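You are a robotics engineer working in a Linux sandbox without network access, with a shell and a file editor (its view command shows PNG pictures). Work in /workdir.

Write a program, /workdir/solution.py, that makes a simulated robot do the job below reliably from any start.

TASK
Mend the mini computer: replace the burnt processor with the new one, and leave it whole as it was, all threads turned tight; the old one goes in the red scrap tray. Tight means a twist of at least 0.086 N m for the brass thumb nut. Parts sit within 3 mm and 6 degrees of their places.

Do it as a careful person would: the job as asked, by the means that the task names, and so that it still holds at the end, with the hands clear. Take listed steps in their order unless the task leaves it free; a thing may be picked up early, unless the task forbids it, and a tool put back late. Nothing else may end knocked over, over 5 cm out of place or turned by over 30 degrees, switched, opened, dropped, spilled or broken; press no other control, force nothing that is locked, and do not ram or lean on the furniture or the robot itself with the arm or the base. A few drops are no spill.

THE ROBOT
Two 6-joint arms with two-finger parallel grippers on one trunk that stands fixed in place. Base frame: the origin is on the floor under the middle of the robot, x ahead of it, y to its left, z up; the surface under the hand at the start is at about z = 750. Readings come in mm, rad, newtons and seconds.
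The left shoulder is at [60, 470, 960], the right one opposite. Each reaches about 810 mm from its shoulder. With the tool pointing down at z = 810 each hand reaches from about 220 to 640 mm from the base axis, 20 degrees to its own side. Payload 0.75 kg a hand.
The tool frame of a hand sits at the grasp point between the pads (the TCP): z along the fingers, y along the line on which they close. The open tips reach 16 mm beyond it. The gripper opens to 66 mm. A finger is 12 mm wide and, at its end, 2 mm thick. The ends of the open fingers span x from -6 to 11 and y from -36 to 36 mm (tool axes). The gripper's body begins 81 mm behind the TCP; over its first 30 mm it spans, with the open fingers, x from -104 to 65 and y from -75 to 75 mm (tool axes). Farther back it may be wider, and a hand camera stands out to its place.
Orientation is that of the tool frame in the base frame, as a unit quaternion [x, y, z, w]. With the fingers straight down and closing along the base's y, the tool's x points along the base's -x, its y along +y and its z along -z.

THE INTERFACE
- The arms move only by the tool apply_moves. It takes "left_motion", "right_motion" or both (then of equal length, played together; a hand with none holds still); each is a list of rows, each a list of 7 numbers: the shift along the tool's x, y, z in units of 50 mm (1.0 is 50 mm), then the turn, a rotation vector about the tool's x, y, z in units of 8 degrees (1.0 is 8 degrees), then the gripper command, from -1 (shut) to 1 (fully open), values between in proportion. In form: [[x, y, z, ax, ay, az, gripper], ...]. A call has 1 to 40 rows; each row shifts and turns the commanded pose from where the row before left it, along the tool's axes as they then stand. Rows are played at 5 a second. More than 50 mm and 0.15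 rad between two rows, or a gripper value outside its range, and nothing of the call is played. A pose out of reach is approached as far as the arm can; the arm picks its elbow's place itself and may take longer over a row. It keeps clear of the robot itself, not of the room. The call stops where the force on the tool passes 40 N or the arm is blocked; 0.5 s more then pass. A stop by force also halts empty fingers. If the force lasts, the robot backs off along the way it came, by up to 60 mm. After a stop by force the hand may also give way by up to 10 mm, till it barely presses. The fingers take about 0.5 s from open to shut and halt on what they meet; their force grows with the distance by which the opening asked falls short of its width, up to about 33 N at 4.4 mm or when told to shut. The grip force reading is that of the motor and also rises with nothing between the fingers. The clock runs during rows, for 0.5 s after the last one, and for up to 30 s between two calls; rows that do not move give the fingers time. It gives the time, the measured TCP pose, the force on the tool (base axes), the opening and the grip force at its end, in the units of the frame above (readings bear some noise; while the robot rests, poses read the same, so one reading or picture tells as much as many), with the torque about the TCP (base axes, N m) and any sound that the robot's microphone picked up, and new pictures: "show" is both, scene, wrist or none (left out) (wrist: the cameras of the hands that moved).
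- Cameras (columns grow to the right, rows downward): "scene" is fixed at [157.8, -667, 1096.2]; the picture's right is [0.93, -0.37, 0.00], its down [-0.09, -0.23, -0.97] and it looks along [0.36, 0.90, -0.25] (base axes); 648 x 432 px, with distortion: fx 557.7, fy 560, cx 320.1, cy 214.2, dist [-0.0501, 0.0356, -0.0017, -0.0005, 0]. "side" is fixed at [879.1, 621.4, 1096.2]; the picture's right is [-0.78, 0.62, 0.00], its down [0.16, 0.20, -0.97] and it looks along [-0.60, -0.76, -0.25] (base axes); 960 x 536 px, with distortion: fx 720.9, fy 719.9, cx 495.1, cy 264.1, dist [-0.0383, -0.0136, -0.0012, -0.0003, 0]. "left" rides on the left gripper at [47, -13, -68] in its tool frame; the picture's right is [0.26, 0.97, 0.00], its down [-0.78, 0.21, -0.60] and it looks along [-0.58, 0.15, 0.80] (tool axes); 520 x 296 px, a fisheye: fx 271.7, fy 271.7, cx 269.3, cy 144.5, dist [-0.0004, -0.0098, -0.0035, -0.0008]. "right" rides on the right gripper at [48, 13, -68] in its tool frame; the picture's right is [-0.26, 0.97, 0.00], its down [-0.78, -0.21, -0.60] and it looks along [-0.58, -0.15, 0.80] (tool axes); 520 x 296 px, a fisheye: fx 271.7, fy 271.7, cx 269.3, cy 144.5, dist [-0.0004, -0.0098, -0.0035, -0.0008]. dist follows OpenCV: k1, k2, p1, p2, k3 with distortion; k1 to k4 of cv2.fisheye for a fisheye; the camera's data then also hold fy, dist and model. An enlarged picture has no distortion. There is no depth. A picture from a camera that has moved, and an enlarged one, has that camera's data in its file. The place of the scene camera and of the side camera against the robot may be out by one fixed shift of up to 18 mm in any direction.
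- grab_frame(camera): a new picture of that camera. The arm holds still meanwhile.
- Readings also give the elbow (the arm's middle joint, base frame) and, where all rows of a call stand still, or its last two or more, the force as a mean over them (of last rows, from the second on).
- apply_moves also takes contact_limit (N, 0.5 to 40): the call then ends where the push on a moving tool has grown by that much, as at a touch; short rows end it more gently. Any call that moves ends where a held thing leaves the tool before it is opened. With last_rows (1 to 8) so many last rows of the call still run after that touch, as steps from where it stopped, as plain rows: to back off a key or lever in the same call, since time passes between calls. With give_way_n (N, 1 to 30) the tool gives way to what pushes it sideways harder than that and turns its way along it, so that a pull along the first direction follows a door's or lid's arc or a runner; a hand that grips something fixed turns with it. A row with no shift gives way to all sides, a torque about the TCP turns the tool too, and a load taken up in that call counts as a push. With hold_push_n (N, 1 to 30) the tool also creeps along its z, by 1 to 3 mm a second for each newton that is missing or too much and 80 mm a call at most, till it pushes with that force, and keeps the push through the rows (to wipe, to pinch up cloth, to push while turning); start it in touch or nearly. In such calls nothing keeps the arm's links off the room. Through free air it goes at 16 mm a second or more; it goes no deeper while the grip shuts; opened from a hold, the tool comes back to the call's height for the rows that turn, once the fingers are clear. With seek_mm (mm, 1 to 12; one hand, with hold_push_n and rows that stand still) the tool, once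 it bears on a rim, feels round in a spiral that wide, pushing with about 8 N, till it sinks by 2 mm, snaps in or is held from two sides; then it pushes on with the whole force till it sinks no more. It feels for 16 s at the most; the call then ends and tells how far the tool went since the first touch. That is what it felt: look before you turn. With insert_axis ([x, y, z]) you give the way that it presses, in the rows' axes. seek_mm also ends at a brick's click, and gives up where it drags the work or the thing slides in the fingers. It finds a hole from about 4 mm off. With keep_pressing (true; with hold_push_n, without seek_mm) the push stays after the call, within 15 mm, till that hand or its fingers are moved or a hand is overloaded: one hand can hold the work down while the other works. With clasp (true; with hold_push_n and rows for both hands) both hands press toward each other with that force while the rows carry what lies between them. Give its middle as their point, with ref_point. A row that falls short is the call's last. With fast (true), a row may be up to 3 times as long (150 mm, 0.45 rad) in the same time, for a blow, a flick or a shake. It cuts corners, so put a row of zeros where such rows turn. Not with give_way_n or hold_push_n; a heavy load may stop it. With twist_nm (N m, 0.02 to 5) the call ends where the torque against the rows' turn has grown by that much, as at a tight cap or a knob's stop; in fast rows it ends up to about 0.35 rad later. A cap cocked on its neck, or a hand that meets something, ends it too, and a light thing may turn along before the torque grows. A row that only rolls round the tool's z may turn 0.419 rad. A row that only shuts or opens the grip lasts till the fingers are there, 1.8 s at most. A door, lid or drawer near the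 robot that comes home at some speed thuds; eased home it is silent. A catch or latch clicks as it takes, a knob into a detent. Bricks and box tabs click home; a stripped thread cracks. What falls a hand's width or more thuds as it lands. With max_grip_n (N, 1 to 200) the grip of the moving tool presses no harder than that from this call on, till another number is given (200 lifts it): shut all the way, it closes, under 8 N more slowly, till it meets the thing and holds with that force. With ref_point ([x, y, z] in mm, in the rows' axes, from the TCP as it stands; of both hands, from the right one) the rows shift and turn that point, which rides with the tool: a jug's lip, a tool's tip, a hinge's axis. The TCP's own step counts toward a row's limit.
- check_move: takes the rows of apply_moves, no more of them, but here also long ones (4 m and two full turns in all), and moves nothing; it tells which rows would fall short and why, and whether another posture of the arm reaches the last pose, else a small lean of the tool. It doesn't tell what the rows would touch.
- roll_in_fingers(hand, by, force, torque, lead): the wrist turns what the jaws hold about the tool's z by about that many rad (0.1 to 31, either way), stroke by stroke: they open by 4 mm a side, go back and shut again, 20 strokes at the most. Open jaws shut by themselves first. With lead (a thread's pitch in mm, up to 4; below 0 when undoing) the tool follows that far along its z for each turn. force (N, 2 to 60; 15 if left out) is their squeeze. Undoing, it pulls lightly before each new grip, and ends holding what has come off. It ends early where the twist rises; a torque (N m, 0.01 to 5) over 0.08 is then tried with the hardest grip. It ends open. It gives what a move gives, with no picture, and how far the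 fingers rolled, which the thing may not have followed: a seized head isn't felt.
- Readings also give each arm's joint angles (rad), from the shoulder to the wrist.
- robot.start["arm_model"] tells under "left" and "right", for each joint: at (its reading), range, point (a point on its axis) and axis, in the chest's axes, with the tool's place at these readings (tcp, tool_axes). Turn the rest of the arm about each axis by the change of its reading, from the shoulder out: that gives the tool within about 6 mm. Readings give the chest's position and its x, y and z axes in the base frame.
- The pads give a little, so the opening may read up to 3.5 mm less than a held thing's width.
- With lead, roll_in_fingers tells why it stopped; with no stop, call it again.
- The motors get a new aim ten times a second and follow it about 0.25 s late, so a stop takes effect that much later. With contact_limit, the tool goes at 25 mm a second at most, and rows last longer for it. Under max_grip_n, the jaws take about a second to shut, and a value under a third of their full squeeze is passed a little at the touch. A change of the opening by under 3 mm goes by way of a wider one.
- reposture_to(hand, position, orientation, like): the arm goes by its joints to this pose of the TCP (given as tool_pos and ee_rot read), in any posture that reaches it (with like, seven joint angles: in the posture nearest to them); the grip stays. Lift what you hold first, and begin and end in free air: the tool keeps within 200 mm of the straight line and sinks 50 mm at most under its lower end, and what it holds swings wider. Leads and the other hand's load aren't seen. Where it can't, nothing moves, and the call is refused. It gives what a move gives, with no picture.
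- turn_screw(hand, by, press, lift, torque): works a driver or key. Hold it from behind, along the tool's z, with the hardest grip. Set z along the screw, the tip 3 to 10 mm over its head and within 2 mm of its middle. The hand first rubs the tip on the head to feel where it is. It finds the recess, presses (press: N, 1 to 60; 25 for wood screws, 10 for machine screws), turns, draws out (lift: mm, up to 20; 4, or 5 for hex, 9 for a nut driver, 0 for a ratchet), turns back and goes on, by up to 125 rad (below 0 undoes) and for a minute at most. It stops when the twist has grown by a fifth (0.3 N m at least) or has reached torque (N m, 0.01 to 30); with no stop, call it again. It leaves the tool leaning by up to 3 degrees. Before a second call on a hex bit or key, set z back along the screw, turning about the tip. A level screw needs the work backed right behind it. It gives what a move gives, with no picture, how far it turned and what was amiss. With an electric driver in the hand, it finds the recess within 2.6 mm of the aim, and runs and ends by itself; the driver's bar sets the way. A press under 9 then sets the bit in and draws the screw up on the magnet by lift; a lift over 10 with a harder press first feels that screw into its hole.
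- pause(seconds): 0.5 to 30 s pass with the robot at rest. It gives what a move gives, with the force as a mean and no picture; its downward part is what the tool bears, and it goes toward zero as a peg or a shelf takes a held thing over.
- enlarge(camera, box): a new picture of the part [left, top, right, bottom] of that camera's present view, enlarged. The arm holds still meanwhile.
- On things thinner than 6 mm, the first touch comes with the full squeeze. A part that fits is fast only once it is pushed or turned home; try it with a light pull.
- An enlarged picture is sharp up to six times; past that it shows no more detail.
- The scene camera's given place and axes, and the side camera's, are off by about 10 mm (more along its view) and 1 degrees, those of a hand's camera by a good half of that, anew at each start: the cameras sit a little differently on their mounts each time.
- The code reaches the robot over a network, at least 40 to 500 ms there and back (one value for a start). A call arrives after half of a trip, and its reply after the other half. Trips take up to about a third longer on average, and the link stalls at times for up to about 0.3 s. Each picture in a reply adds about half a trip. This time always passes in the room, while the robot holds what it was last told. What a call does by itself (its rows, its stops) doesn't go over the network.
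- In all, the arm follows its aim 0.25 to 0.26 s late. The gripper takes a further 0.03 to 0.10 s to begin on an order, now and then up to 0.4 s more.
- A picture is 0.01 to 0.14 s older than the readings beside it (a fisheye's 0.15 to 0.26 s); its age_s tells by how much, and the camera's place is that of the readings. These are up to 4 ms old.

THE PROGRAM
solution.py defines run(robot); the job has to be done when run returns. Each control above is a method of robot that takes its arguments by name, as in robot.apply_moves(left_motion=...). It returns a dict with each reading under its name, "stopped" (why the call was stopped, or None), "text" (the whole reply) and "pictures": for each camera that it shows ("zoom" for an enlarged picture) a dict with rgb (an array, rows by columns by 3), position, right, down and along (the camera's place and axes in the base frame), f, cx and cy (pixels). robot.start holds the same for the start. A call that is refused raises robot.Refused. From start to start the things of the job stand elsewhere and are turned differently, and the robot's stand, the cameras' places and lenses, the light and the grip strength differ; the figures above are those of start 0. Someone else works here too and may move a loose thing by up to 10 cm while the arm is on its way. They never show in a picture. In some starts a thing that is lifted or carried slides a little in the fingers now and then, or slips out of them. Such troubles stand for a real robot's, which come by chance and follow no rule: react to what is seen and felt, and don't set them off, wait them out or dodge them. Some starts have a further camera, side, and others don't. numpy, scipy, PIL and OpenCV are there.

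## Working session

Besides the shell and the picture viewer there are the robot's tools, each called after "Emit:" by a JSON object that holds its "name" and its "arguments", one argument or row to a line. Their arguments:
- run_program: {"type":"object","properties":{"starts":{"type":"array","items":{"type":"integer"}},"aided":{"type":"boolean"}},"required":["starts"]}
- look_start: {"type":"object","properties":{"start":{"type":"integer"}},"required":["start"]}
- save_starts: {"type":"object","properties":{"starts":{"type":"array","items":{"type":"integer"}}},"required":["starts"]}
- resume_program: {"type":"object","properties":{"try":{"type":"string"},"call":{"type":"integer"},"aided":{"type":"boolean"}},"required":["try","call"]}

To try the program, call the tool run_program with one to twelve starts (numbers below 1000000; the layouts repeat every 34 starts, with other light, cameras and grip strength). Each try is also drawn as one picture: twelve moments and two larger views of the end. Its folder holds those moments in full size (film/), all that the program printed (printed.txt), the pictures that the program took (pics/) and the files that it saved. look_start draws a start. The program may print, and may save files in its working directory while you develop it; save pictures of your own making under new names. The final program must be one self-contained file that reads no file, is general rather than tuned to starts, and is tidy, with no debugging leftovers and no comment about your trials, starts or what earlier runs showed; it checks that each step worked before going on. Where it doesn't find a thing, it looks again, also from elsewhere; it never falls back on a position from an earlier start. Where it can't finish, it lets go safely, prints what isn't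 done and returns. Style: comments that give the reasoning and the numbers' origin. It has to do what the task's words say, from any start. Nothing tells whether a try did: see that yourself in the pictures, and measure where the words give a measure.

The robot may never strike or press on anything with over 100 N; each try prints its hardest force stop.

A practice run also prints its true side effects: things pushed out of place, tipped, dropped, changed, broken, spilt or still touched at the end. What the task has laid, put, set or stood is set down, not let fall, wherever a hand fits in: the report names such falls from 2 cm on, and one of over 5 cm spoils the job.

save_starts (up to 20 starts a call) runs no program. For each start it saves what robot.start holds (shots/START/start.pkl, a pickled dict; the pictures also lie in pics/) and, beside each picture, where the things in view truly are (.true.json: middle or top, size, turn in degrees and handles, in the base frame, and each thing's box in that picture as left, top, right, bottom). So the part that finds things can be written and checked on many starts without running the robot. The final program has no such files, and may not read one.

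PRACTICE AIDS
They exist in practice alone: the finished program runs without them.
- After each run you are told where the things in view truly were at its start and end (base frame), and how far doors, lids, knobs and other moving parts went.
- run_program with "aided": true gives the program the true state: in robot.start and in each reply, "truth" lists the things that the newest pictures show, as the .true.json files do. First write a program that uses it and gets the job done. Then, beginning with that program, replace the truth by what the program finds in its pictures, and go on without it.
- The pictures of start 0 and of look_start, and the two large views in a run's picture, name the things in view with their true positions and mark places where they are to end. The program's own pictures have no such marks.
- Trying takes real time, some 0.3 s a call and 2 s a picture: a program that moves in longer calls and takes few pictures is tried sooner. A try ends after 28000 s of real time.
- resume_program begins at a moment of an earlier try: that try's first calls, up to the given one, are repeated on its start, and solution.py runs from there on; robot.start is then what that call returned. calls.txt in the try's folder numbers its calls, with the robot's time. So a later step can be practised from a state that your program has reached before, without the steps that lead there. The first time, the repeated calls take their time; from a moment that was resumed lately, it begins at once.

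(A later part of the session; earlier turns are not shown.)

```bash
cd /workdir; ls; wc -l src/*.py dev/*.py
```

```text
dev
pics
runs
shots
solution.py
src
start0
   314 src/a_geometry.py
   204 src/b_fit.py
   175 src/c_models.py
   256 src/d_arm.py
   185 src/e_things.py
   194 src/f_looking.py
   105 src/g_planning.py
   237 src/h_handling.py
   213 src/i_job.py
    66 dev/dry.py
    43 dev/geomfit.py
    78 dev/lib.py
    20 dev/m0.py
    14 dev/mont.py
    18 dev/plot.py
    15 dev/reach.py
    29 dev/top.py
    29 dev/v.py
   147 dev/x.py
  2342 total
```

```bash
cd /workdir; cat src/a_geometry.py src/b_fit.py
```

```text
import copy

import cv2
import numpy as np
from scipy import ndimage
from scipy.optimize import least_squares
from scipy.spatial import ConvexHull
from scipy.spatial.transform import Rotation


# ----------------------------------------------------------------------------
# Poses: 4 x 4 matrices, millimetres
# ----------------------------------------------------------------------------

def pose(position=(0, 0, 0), rotation=None):
    T = np.eye(4)
    T[:3, 3] = position
    if rotation is not None:
        T[:3, :3] = rotation
    return T


def turn(rotvec):
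    return Rotation.from_rotvec(rotvec).as_matrix()


def turn_of(R):
    return Rotation.from_matrix(R[:3, :3]).as_rotvec()


def flat(x, y, z, yaw=0.0):
    """The pose of a thing that lies level."""
    return pose((x, y, z), turn((0, 0, yaw)))


def inv(T):
    return pose(-T[:3, :3].T @ T[:3, 3], T[:3, :3].T)


def apply(T, points):
    return np.asarray(points, float) @ T[:3, :3].T + T[:3, 3]


def nudge(T, step):
    """T shifted by step[:3] and turned by step[3:], both in its own axes."""
    return T @ pose(step[:3], turn(step[3:]))


def gap_between(A, B):
    """The step with which nudge() takes A to B."""
    D = inv(A) @ B
    return np.r_[D[:3, 3], turn_of(D)]


def yaw_of(T):
    return float(np.arctan2(T[1, 0] - T[0, 1], T[0, 0] + T[1, 1]))


def level(T):
    return flat(*T[:3, 3], yaw_of(T))


def tilt_of(T):
    return float(np.arccos(np.clip(T[2, 2], -1, 1)))


def wrap(angle, period=2 * np.pi):
    return (angle + period / 2) % period - period / 2


def unit(v):
    return v / np.maximum(np.linalg.norm(v, axis=-1, keepdims=True), 1e-9)


DEG = np.pi / 180


# ----------------------------------------------------------------------------
# Pictures
# ----------------------------------------------------------------------------

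FAINT_EDGE = 3.0        # slope of tone per pixel; the cameras' grain alone gives about 1

# Ranges of log(red / green), log(blue / green) and log(green / its median), read off the things' pictures.
ANY = (-9, 9)
TINTS = {"wood": ((-0.03, 0.48), (-0.62, -0.13), ANY),
         "green": ((-9, -0.12), (-9, 0.0), ANY),
         "blue": ((-9, -0.12), (0.2, 9), ANY),
         "red": ((0.6, 9), (-0.35, 0.35), ANY),
         "yellow": ((-0.15, 0.5), (-9, -0.5), ANY),
         "grey": ((-0.1, 0.1), (-0.14, 0.17), ANY),
         "pale": ((-0.1, 0.1), (-0.16, 0.12), (0.25, 9)),
         "dark": ((-0.2, 0.16), (-0.17, 0.3), (-9, -0.2))}


class Picture:
    """A picture with its lens. All points are given in the camera's own axes."""

    def __init__(self, data, cast=np.zeros(2)):
        self.rgb, self.cast = np.ascontiguousarray(data["rgb"]), cast
        self.height, self.width = self.rgb.shape[:2]
        self.f = np.array([data["f"], data.get("fy", data["f"])], float)
        self.centre = np.array([data["cx"], data["cy"]], float)
        self.model, self.dist = data.get("model"), data.get("dist")
        axes = np.array([data["right"], data["down"], data["along"]], float).T
        self.told_pose = pose(data["position"], Rotation.from_matrix(axes).as_matrix())
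        self.tone = cv2.GaussianBlur(self.rgb.astype(np.float32), (0, 0), 0.7)
        self.maps = {}

    def project(self, v):
        r, z = np.hypot(v[..., 0], v[..., 1]), v[..., 2]
        k = self.dist
        if self.model == "fisheye":
            angle = np.arctan2(r, z)
            a2 = angle ** 2
            radius = angle * (1 + a2 * (k[0] + a2 * (k[1] + a2 * (k[2] + a2 * k[3]))))
            xy, seen = v[..., :2] * (radius / np.maximum(r, 1e-9))[..., None], angle < 1.05
        else:
            xy, seen = v[..., :2] / np.maximum(z, 1e-3)[..., None], z > 1
            if k is not None:
                x, y = xy[..., 0], xy[..., 1]
                r2 = x * x + y * y
                s = 1 + r2 * (k[0] + r2 * (k[1] + r2 * k[4]))
                xy = np.stack([x * s + 2 * k[2] * x * y + k[3] * (r2 + 2 * x * x),
                               y * s + 2 * k[3] * x * y + k[2] * (r2 + 2 * y * y)], -1)
                seen &= r2 < 1
        return np.where(seen[..., None], xy * self.f + self.centre, -1e4)

    def rays(self, pixels):
        """Unit rays through pixels: project() undone by iteration."""
        want = (np.asarray(pixels, float) - self.centre) / self.f
        xy = want.copy()
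        for _ in range(8):
            if self.model == "fisheye":
                angle = np.linalg.norm(xy, axis=-1, keepdims=True)
                v = np.concatenate([xy * np.sinc(angle / np.pi), np.cos(angle)], -1)
            else:
                v = np.concatenate([xy, np.ones_like(xy[..., :1])], -1)
            got = self.project(v * 100)
            xy += np.where(got > -1e4, want - (got - self.centre) / self.f, 0)
        return unit(v)

    def holds(self, pixels, margin=2):
        return np.all((pixels >= margin) & (pixels <= np.array([self.width, self.height]) - 1 - margin), -1)

    def sample(self, pixels, image=None):
        """Values at a two-dimensional array of pixel places."""
        pixels = pixels.astype(np.float32)
        return cv2.remap(self.tone if image is None else image, pixels[..., 0], pixels[..., 1],
                         cv2.INTER_LINEAR, borderMode=cv2.BORDER_REPLICATE)

    def shades(self):
        """The three logarithms that TINTS speaks of, without the camera's colour cast."""
        red, green, blue = np.moveaxis(np.log(self.tone + 6), -1, 0)
        return red - green - self.cast[0], blue - green - self.cast[1], green - np.median(green)

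    def tint(self, name):
        """How well each pixel has that colour, from 0 to 1."""
        inside = [np.minimum(shade - low, high - shade) for shade, (low, high) in zip(self.shades(), TINTS[name])]
        return np.clip(0.5 + np.min(inside, 0) / 0.08, 0, 1).astype(np.float32)

    def edge_maps(self, blur):
        """For eight directions of the normal: how much each pixel stands out as being near such an edge."""
        blur = round(blur * 2) / 2
        if blur not in self.maps:
            tone = cv2.GaussianBlur(16 * np.sqrt(self.tone + 4), (0, 0), max(0.5, blur / 5))
            gx, gy = (cv2.Sobel(tone, cv2.CV_32F, *d, scale=1 / 8) for d in ((1, 0), (0, 1)))
            xx, xy, yy = (cv2.GaussianBlur((a * b).sum(-1), (0, 0), 1.5) for a, b in ((gx, gx), (gx, gy), (gy, gy)))
            maps = []
            for a in np.arange(8) * np.pi / 4:
                energy = np.maximum((xx - yy) * np.cos(a) + 2 * xy * np.sin(a) - 0.6 * (xx + yy), 0).astype(np.float32)
                strong = cv2.GaussianBlur(energy / (energy + 1.6 * FAINT_EDGE ** 2), (0, 0), blur)
                maps.append(strong - cv2.GaussianBlur(strong, (0, 0), 3 * blur + 3))
            self.maps[blur] = np.array(maps)
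        return self.maps[blur]


# ----------------------------------------------------------------------------
# Shapes: convex solids that hide things, and edges to look for
# ----------------------------------------------------------------------------

class Shape:
    """Edges come in strokes. A stroke has a tag, and a sense: 1 if it is lighter on its left (the inside of an
    outline, seen from above), -1 if darker, 0 if that depends on the light. Spots are points of known colour."""

    def __init__(self, spacing=1.5):
        self.spacing = spacing
        self.solids, self.rods, self.spots = [], [], []
        self.points, self.tangents, self.strokes = np.zeros((0, 3)), np.zeros((0, 3)), np.zeros(0, int)
        self.tags, self.senses = [], []

    def _stroke(self, points, tangents, tag, sense):
        self.points = np.vstack([self.points, points])
        self.tangents = np.vstack([self.tangents, unit(tangents)])
        self.strokes = np.r_[self.strokes, np.full(len(points), len(self.tags))]
        self.tags.append(tag)
        self.senses.append(sense)

    def line(self, a, b, tag, sense=0):
        a, b = np.array(a, float), np.array(b, float)
        n = max(1, round(np.linalg.norm(b - a) / self.spacing))
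        self._stroke(a + np.outer((np.arange(n) + 0.5) / n, b - a), np.tile(b - a, (n, 1)), tag, sense)

    def outline(self, corners, z, tag, sense=0):
        for a, b in zip(corners, np.roll(corners, -1, 0)):
            self.line((*a, z), (*b, z), tag, sense)

    def circle(self, x, y, z, radius, tag, sense=0):
        a = np.linspace(0, 2 * np.pi, max(12, round(2 * np.pi * radius / self.spacing)), endpoint=False)
        c, s = np.cos(a), np.sin(a)
        self._stroke(np.c_[x + radius * c, y + radius * s, z + 0 * a], np.c_[-s, c, 0 * a], tag, sense)

    def paint(self, places, z, tint):
        self.spots.append((tint, np.c_[np.reshape(places, (-1, 2)), np.full(np.size(places) // 2, z)]))

    def solid(self, vertices):
        vertices = np.asarray(vertices, float)
        planes = np.unique(ConvexHull(vertices).equations.round(4), axis=0)
        middle = vertices.mean(0)
        self.solids.append((planes, middle, np.linalg.norm(vertices - middle, axis=1).max()))

    def prism(self, corners, z0, z1, top=None, foot=None, sense=0):
        """An upright prism; top and foot are the tags of those of its edges that are looked for."""
        self.solid([(*c, z) for c in corners for z in (z0, z1)])
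        if top:
            self.outline(corners, z1, top, sense)
        if foot:
            self.outline(corners, z0, foot)

    def rod(self, x, y, radius, z0, z1, top=None, foot=None, sides=None, sense=0):
        """An upright cylinder. Where its sides' outline lies depends on the view."""
        self.prism(polygon(x, y, radius, 12), z0, z1)
        if top:
            self.circle(x, y, z1, radius, top, sense)
        if foot:
            self.circle(x, y, z0, radius, foot)
        if sides:
            self.rods.append((x, y, radius, z0, z1, len(self.tags)))
            self.tags += [sides, sides]
            self.senses += [0, 0]

    def add(self, other, T, tags):
        """Takes in another shape that stands at T, with those of its edges that bear one of the tags."""
        for planes, middle, radius in other.solids:
            normals = planes[:, :3] @ T[:3, :3].T
            self.solids.append((np.c_[normals, planes[:, 3] - normals @ T[:3, 3]], apply(T, middle), radius))
        for stroke, (tag, sense) in enumerate(zip(other.tags, other.senses)):
            mine = other.strokes == stroke
            if tag in tags and mine.any():
                self._stroke(apply(T, other.points[mine]), other.tangents[mine] @ T[:3, :3].T, tag, sense)
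        self.spots += [(tint, apply(T, points)) for tint, points in other.spots]

    def top_spots(self):
        """The spots that show from above."""
        shown = [(tint, points[~self.hides(np.array([0, 0, 2000.0]), points)]) for tint, points in self.spots]
        return [(tint, points) for tint, points in shown if len(points)]

    def edges(self, eye):
        """Points, tangents and stroke numbers of all edges, seen from the point eye."""
        points, tangents, strokes = [self.points], [self.tangents], [self.strokes]
        for x, y, radius, z0, z1, stroke in self.rods:
            n = max(1, round((z1 - z0) / self.spacing))
            dx, dy = eye[0] - x, eye[1] - y
            if np.hypot(dx, dy) < 1.5 * radius:
                continue
            for k, side in enumerate((-1, 1)):
                a = np.arctan2(dy, dx) + side * np.arccos(radius / np.hypot(dx, dy))
                points.append(np.c_[np.full(n, x + radius * np.cos(a)), np.full(n, y + radius * np.sin(a)),
                                    z0 + (z1 - z0) * (np.arange(n) + 0.5) / n])
                tangents.append(np.tile([0.0, 0, 1], (n, 1)))
                strokes.append(np.full(n, stroke + k))
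        return np.vstack(points), np.vstack(tangents), np.concatenate(strokes)

    def hides(self, eye, points, swell=-0.05):
        """Which points lie behind one of the solids, each made larger by swell."""
        hidden = np.zeros(len(points), bool)
        way = points - eye
        length = np.linalg.norm(way, axis=1)
        for planes, middle, radius in self.solids:
            along = way @ (middle - eye) / length
            near = ~hidden & (np.sum((middle - eye) ** 2) - along ** 2 < (radius + abs(swell)) ** 2)
            if not near.any():
                continue
            rate = way[near] @ planes[:, :3].T
            room = swell - planes[:, 3] - planes[:, :3] @ eye
            rate[np.abs(rate) < 1e-9] = 1e-9
            t = room / rate
            enter = np.where(rate < 0, t, 0).max(1)
            hidden[near] = enter < np.where(rate >= 0, t, 1).min(1).clip(max=1)
        return hidden


def rectangle(x, y, length, width):
    return np.array([(x + a * length / 2, y + b * width / 2) for a, b in CORNERS])


def patch(x, y, length, width, pitch):
    """Points spread over a rectangle, its edges included."""
    xs, ys = (np.linspace(c - size / 2, c + size / 2, 1 + int(np.ceil(size / pitch))) for c, size in ((x, length), (y, width)))
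    return np.array([(a, b) for a in xs for b in ys])


def border(length, width, pitch):
    """Points along the edge of a rectangle round the origin."""
    points = patch(0, 0, length, width, pitch)
    return points[np.any(np.abs(points) > np.array([length, width]) / 2 - 1e-6, 1)]


def polygon(x, y, radius, n, start=0.0):
    a = start + np.arange(n) * 2 * np.pi / n
    return np.c_[x + radius * np.cos(a), y + radius * np.sin(a)]


CORNERS = ((-1, -1), (1, -1), (1, 1), (-1, 1))


# ----------------------------------------------------------------------------
# Fitting a shape's edges to pictures
# ----------------------------------------------------------------------------

def twist_matrix(T):
    """Takes a small step in the axes of T to the same step in the axes that T is given in."""
    R, p = T[:3, :3], T[:3, 3]
    return np.block([[R, np.cross(p, R.T).T], [np.zeros((3, 3)), R]])


def spread(shift, angle, frame=None):
    """The covariance of a step from its standard deviations (mm, degrees) in the axes of frame."""
    C = np.diag(np.r_[np.broadcast_to(shift, 3), np.broadcast_to(angle, 3) * DEG] ** 2)
    if frame is not None:
        C = twist_matrix(frame) @ C @ twist_matrix(frame).T
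    return C


class View:
    """A picture, the camera's pose in some frame, and what may hide edges: (shape, pose, swell) in that frame."""

    def __init__(self, picture, camera, hiders=()):
        self.picture, self.camera, self.hiders = picture, camera, list(hiders)

    def edges(self, shape, T, tags=None):
        """The edge points in sight: strokes, points, pixels, normals and the pixels' rates with a step of T."""
        picture, eye = self.picture, self.camera[:3, 3]
        to_camera = inv(self.camera) @ T
        points, tangents, strokes = shape.edges(apply(inv(T), eye))
        pixels = picture.project(apply(to_camera, points))
        keep = picture.holds(pixels, 4)
        if tags is not None:
            keep &= np.array([tag in tags for tag in shape.tags])[strokes]
        for other, where, swell in [(shape, T, -0.05)] + self.hiders:
            keep[keep] = ~other.hides(apply(inv(where), eye), apply(inv(where) @ T, points[keep]), swell)
        points, tangents, strokes, pixels = points[keep], tangents[keep], strokes[keep], pixels[keep]
        rate = np.stack([picture.project(apply(to_camera, points + 0.01 * axis)) - pixels
                         for axis in np.eye(3)], -1) * 100
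        along = np.einsum("nij,nj->ni", rate, tangents)
        scale = np.linalg.norm(rate, axis=(1, 2)) / np.sqrt(2)
        rate = np.concatenate([rate, np.cross(points[:, None], rate)], -1)
        normals = unit(along)[:, ::-1] * (-1, 1)
        keep = np.linalg.norm(along, axis=1) > 0.2 * scale     # an edge seen end on shows no line
        return strokes[keep], points[keep], pixels[keep], normals[keep], rate[keep], scale[keep]

    def plan(self, image, x, y, z):
        """The image as it falls on a level grid of points; NaN where these are out of sight."""
        points = np.stack([x, y, np.full_like(x, z)], -1)
        pixels = self.picture.project(apply(inv(self.camera), points))
        seen = self.picture.holds(pixels)
        for other, where, swell in self.hiders:
            seen[seen] = ~other.hides(apply(inv(where), self.camera[:3, 3]), apply(inv(where), points[seen]), swell + 1.5)
        return np.where(seen, self.picture.sample(pixels, image), np.nan).astype(np.float32)

    def peaks(self, pixels, normals, senses, reach):
        """Across each edge point: the offsets (px) of the steps in tone, and how sure each is (0 to 1)."""
        across = np.arange(-reach - 2, reach + 3, dtype=float)
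        line = pixels[:, None] + across[:, None] * normals[:, None]
        along = (normals[:, ::-1] * (1, -1))[:, None]
        tone = sum(self.picture.sample(line + k * along) for k in (-3, -1.5, 0, 1.5, 3)) / 5
        change = (tone[:, 2:] - tone[:, :-2]) / 2
        slope = np.linalg.norm(change, axis=-1) * (change.sum(-1) * senses[:, None] <= 0)
        before, here, after = slope[:, :-2], slope[:, 1:-1], slope[:, 2:]
        peak = (here > before) & (here >= after) & self.picture.holds(line[:, 2:-2])
        offsets = across[2:-2] + np.where(peak, (after - before) / np.maximum(4 * here - 2 * before - 2 * after, 1e-6), 0)
        # Between dark faces a smaller step counts: it is weighed as a step in the tone's square root.
        strength = here ** 2 * 64 / (tone[:, 2:-2].mean(-1) + 4)
        return offsets, peak * strength / (strength + FAINT_EDGE ** 2)


class Fit:
    """A fitted pose, its covariance (a step in its own axes), and the share of its edges that were found."""

    def __init__(self, T, covariance, found, tags):
        self.T, self.covariance, self.found, self.tags = T, covariance, found, tags
        self.count = len(found)
        self.score = float(found.mean()) if len(found) else 0.0

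    def share(self, *tags):
        mine = np.isin(self.tags, tags)
        return float(self.found[mine].mean()) if mine.sum() >= 4 else 0.0


def refine(views, shape, T, prior, covariance, slack, tags=None):
    """Pulls the shape's edges onto the nearest edges in the views, from slack (mm) off at the most.

    Each point is drawn to a weighted mean of the steps in tone across it. The window narrows from
    round to round, so that single strong edges nearby don't catch the fit early.
    """
    information = np.linalg.inv(covariance)
    windows = np.geomspace(max(slack, 0.3) / 1.5, 0.08, 4 + int(2 * np.log2(max(slack, 0.3) / 0.3)))
    for group in np.array_split(windows, max(2, len(windows) // 3)):
        parts = []
        for k, view in enumerate(views):
            strokes, _, pixels, normals, rate, scale = view.edges(shape, T, tags)
            if len(strokes):
                parts.append((strokes, np.einsum("ni,nij->nj", normals, rate), scale, pixels, normals, view))
        if not parts:
            return Fit(T, covariance, np.zeros(0), np.zeros(0, str))
        strokes, J, scale = (np.concatenate([part[i] for part in parts]) for i in range(3))
        reach = int(min(60, 3 + 2.5 * group[0] * np.median(scale)))
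        steps = [view.peaks(pixels, normals, np.array(shape.senses)[own], reach) for own, _, _, pixels, normals, view in parts]
        offsets, sure = (np.concatenate(x) for x in zip(*steps))
        # The points of one edge share its errors of about 0.07 mm, so a long edge doesn't count without end.
        variance = 0.4 ** 2 + np.bincount(strokes)[strokes] * (0.07 * scale) ** 2
        drift, step = gap_between(prior, T), np.zeros(6)
        for window in np.repeat(group, 3):
            width = np.maximum(window * scale, 0.8)[:, None]
            weight = sure * np.exp(-0.5 * ((offsets - (J @ step)[:, None]) / width) ** 2)
            total = weight.sum(1)
            aim = (weight * offsets).sum(1) / np.maximum(total, 1e-9)
            scatter = (weight * (offsets - aim[:, None]) ** 2).sum(1) / np.maximum(total, 1e-9)
            trust = total / (total + 0.3) / (variance + scatter)
            H = J.T @ (J * trust[:, None]) + information
            step = np.linalg.solve(H, J.T @ (trust * aim) - information @ drift)
        T = nudge(T, step)
    width = np.maximum(0.15 * scale, 0.9)[:, None]
    found = (sure * np.exp(-0.5 * ((offsets - (J @ step)[:, None]) / width) ** 2)).max(1)
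    return Fit(T, np.linalg.inv(H), found, np.array(shape.tags)[strokes])


def screw(steps):
    """The poses that a constant screw motion by each step leads to: turns about far axes stay exact."""
    v, w = steps[:, :3], steps[:, 3:]
    angle = np.maximum(np.linalg.norm(w, axis=1, keepdims=True), 1e-4)
    wv = np.cross(w, v)
    return turn(w), v + (1 - np.cos(angle)) / angle ** 2 * wv + (angle - np.sin(angle)) / angle ** 3 * np.cross(w, wv)


def scan(view, shape, T, covariance, tags, budget, keep):
    """The likeliest poses within 3 standard deviations of T, the grid's pitch (mm) and the uncertainty it leaves.

    The poses tried form a grid along those directions of the uncertainty that move the edges most.
    """
    _, points, pixels, normals, rate, scale = view.edges(shape, T, tags)
    if len(points) < 10:
        return [], 0.0, covariance
    few = slice(None, None, 1 + len(points) // 160)
    points, normals, rate, scale = points[few], normals[few], rate[few], np.median(scale)
    root = np.linalg.cholesky(covariance)
    _, effect, axes = np.linalg.svd(rate.reshape(-1, 6) @ root / np.sqrt(len(points)), full_matrices=False)
    axes = axes @ root.T
    pitch = 3.0
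    while np.prod(2 * np.round(3 * effect / pitch) + 1) > budget:
        pitch *= 1.1
    counts = np.round(3 * effect / pitch).astype(int)
    grid = np.stack(np.meshgrid(*[np.arange(-n, n + 1) * pitch / e for n, e in zip(counts, effect)], indexing="ij"), -1)
    inside = np.linalg.norm(grid, axis=-1) < 3.7
    R, p = screw(grid[inside] @ axes)
    moved = apply(inv(view.camera) @ T, points @ R.transpose(0, 2, 1) + p[:, None]).astype(np.float32)
    pixels = view.picture.project(moved)
    seen = view.picture.holds(pixels, 0)
    u, v = np.moveaxis(np.where(seen[..., None], pixels + 0.5, 0).astype(int), -1, 0)
    sectors = np.round(np.arctan2(normals[:, 1], normals[:, 0]) / (np.pi / 8)).astype(int) % 8
    scores, index = np.zeros(inside.shape), np.zeros(inside.shape, int)
    scores[inside] = (view.picture.edge_maps(0.5 * pitch)[sectors, v, u] * seen).mean(1)
    index[inside] = np.arange(len(p))
    tops = np.argwhere((scores == ndimage.maximum_filter(scores, 3)) & (scores > 0))
    tops = sorted(map(tuple, tops), key=lambda top: -scores[top])[:keep]
    left = axes.T @ np.diag(np.minimum(1, 0.6 * pitch / effect) ** 2) @ axes
    return [T @ pose(p[index[top]], R[index[top]]) for top in tops], pitch / scale, left


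def locate(views, shape, T, covariance, tags=None, budget=20000):
    """The best fit of the shape near T, however many edges of other things lie between."""
    view = views[0]
    starts, pitch, left = scan(view, shape, T, covariance, tags, budget, 5)
    fits = [refine(views, shape, start, T, covariance, max(0.6, 1.2 * pitch), tags) for start in [T] + starts]
    if pitch > 1.5:
        # A coarse grid tells roughly where to look: a finer one goes round each of its best places.
        for start in starts:
            nearer, fine, _ = scan(view, shape, start, left, tags, budget // 3, 2)
            fits += [refine(views, shape, near, T, covariance, max(0.6, 1.2 * fine), tags) for near in nearer]
    most = max(1, np.median([fit.count for fit in fits]))
    best = max(fits, key=lambda fit: fit.score * min(1, fit.count / most))
    return refine(views, shape, best.T, T, covariance, 0.6, tags)


def search(view, spots, base, centre, reach, size, period, least, keep=3):
    """The level poses at the height base, within reach of centre, at which the spots best meet their colours.

    The score is the geometric mean over the colours, so that each of them has to be there.
    """
    pitch = float(np.clip(size / 25, 2, 5))
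    steps = np.arange(-reach, reach + pitch, pitch)
    x, y = np.meshgrid(centre[0] + steps, centre[1] + steps, indexing="ij")
    yaws = np.arange(0, period or 1e-9, 10 * DEG)
    scores = np.ones((len(yaws), *x.shape), np.float32)
    for tint, points in spots:
        layer = np.nan_to_num(view.plan(view.picture.tint(tint), x, y, base + points[0, 2]), nan=0.15)
        for k, yaw in enumerate(yaws):
            cells = np.round((points @ turn((0, 0, -yaw)))[:, :2] / pitch).astype(int)
            middle = np.abs(cells).max()
            kernel = np.zeros((2 * middle + 1,) * 2, np.float32)
            np.add.at(kernel, tuple((cells + middle).T), 1 / len(cells))
            scores[k] *= cv2.filter2D(layer, -1, kernel, borderType=cv2.BORDER_CONSTANT) + 0.01
    best, turned, found = scores.max(0) ** (1 / len(spots)), scores.argmax(0), []
    while len(found) < keep and best.max() > least:
        cell = np.unravel_index(best.argmax(), best.shape)
        found.append((flat(x[cell], y[cell], base, yaws[turned[cell]]), float(best[cell])))
        best[np.hypot(x - x[cell], y - y[cell]) < size / 2] = 0
    return found
```

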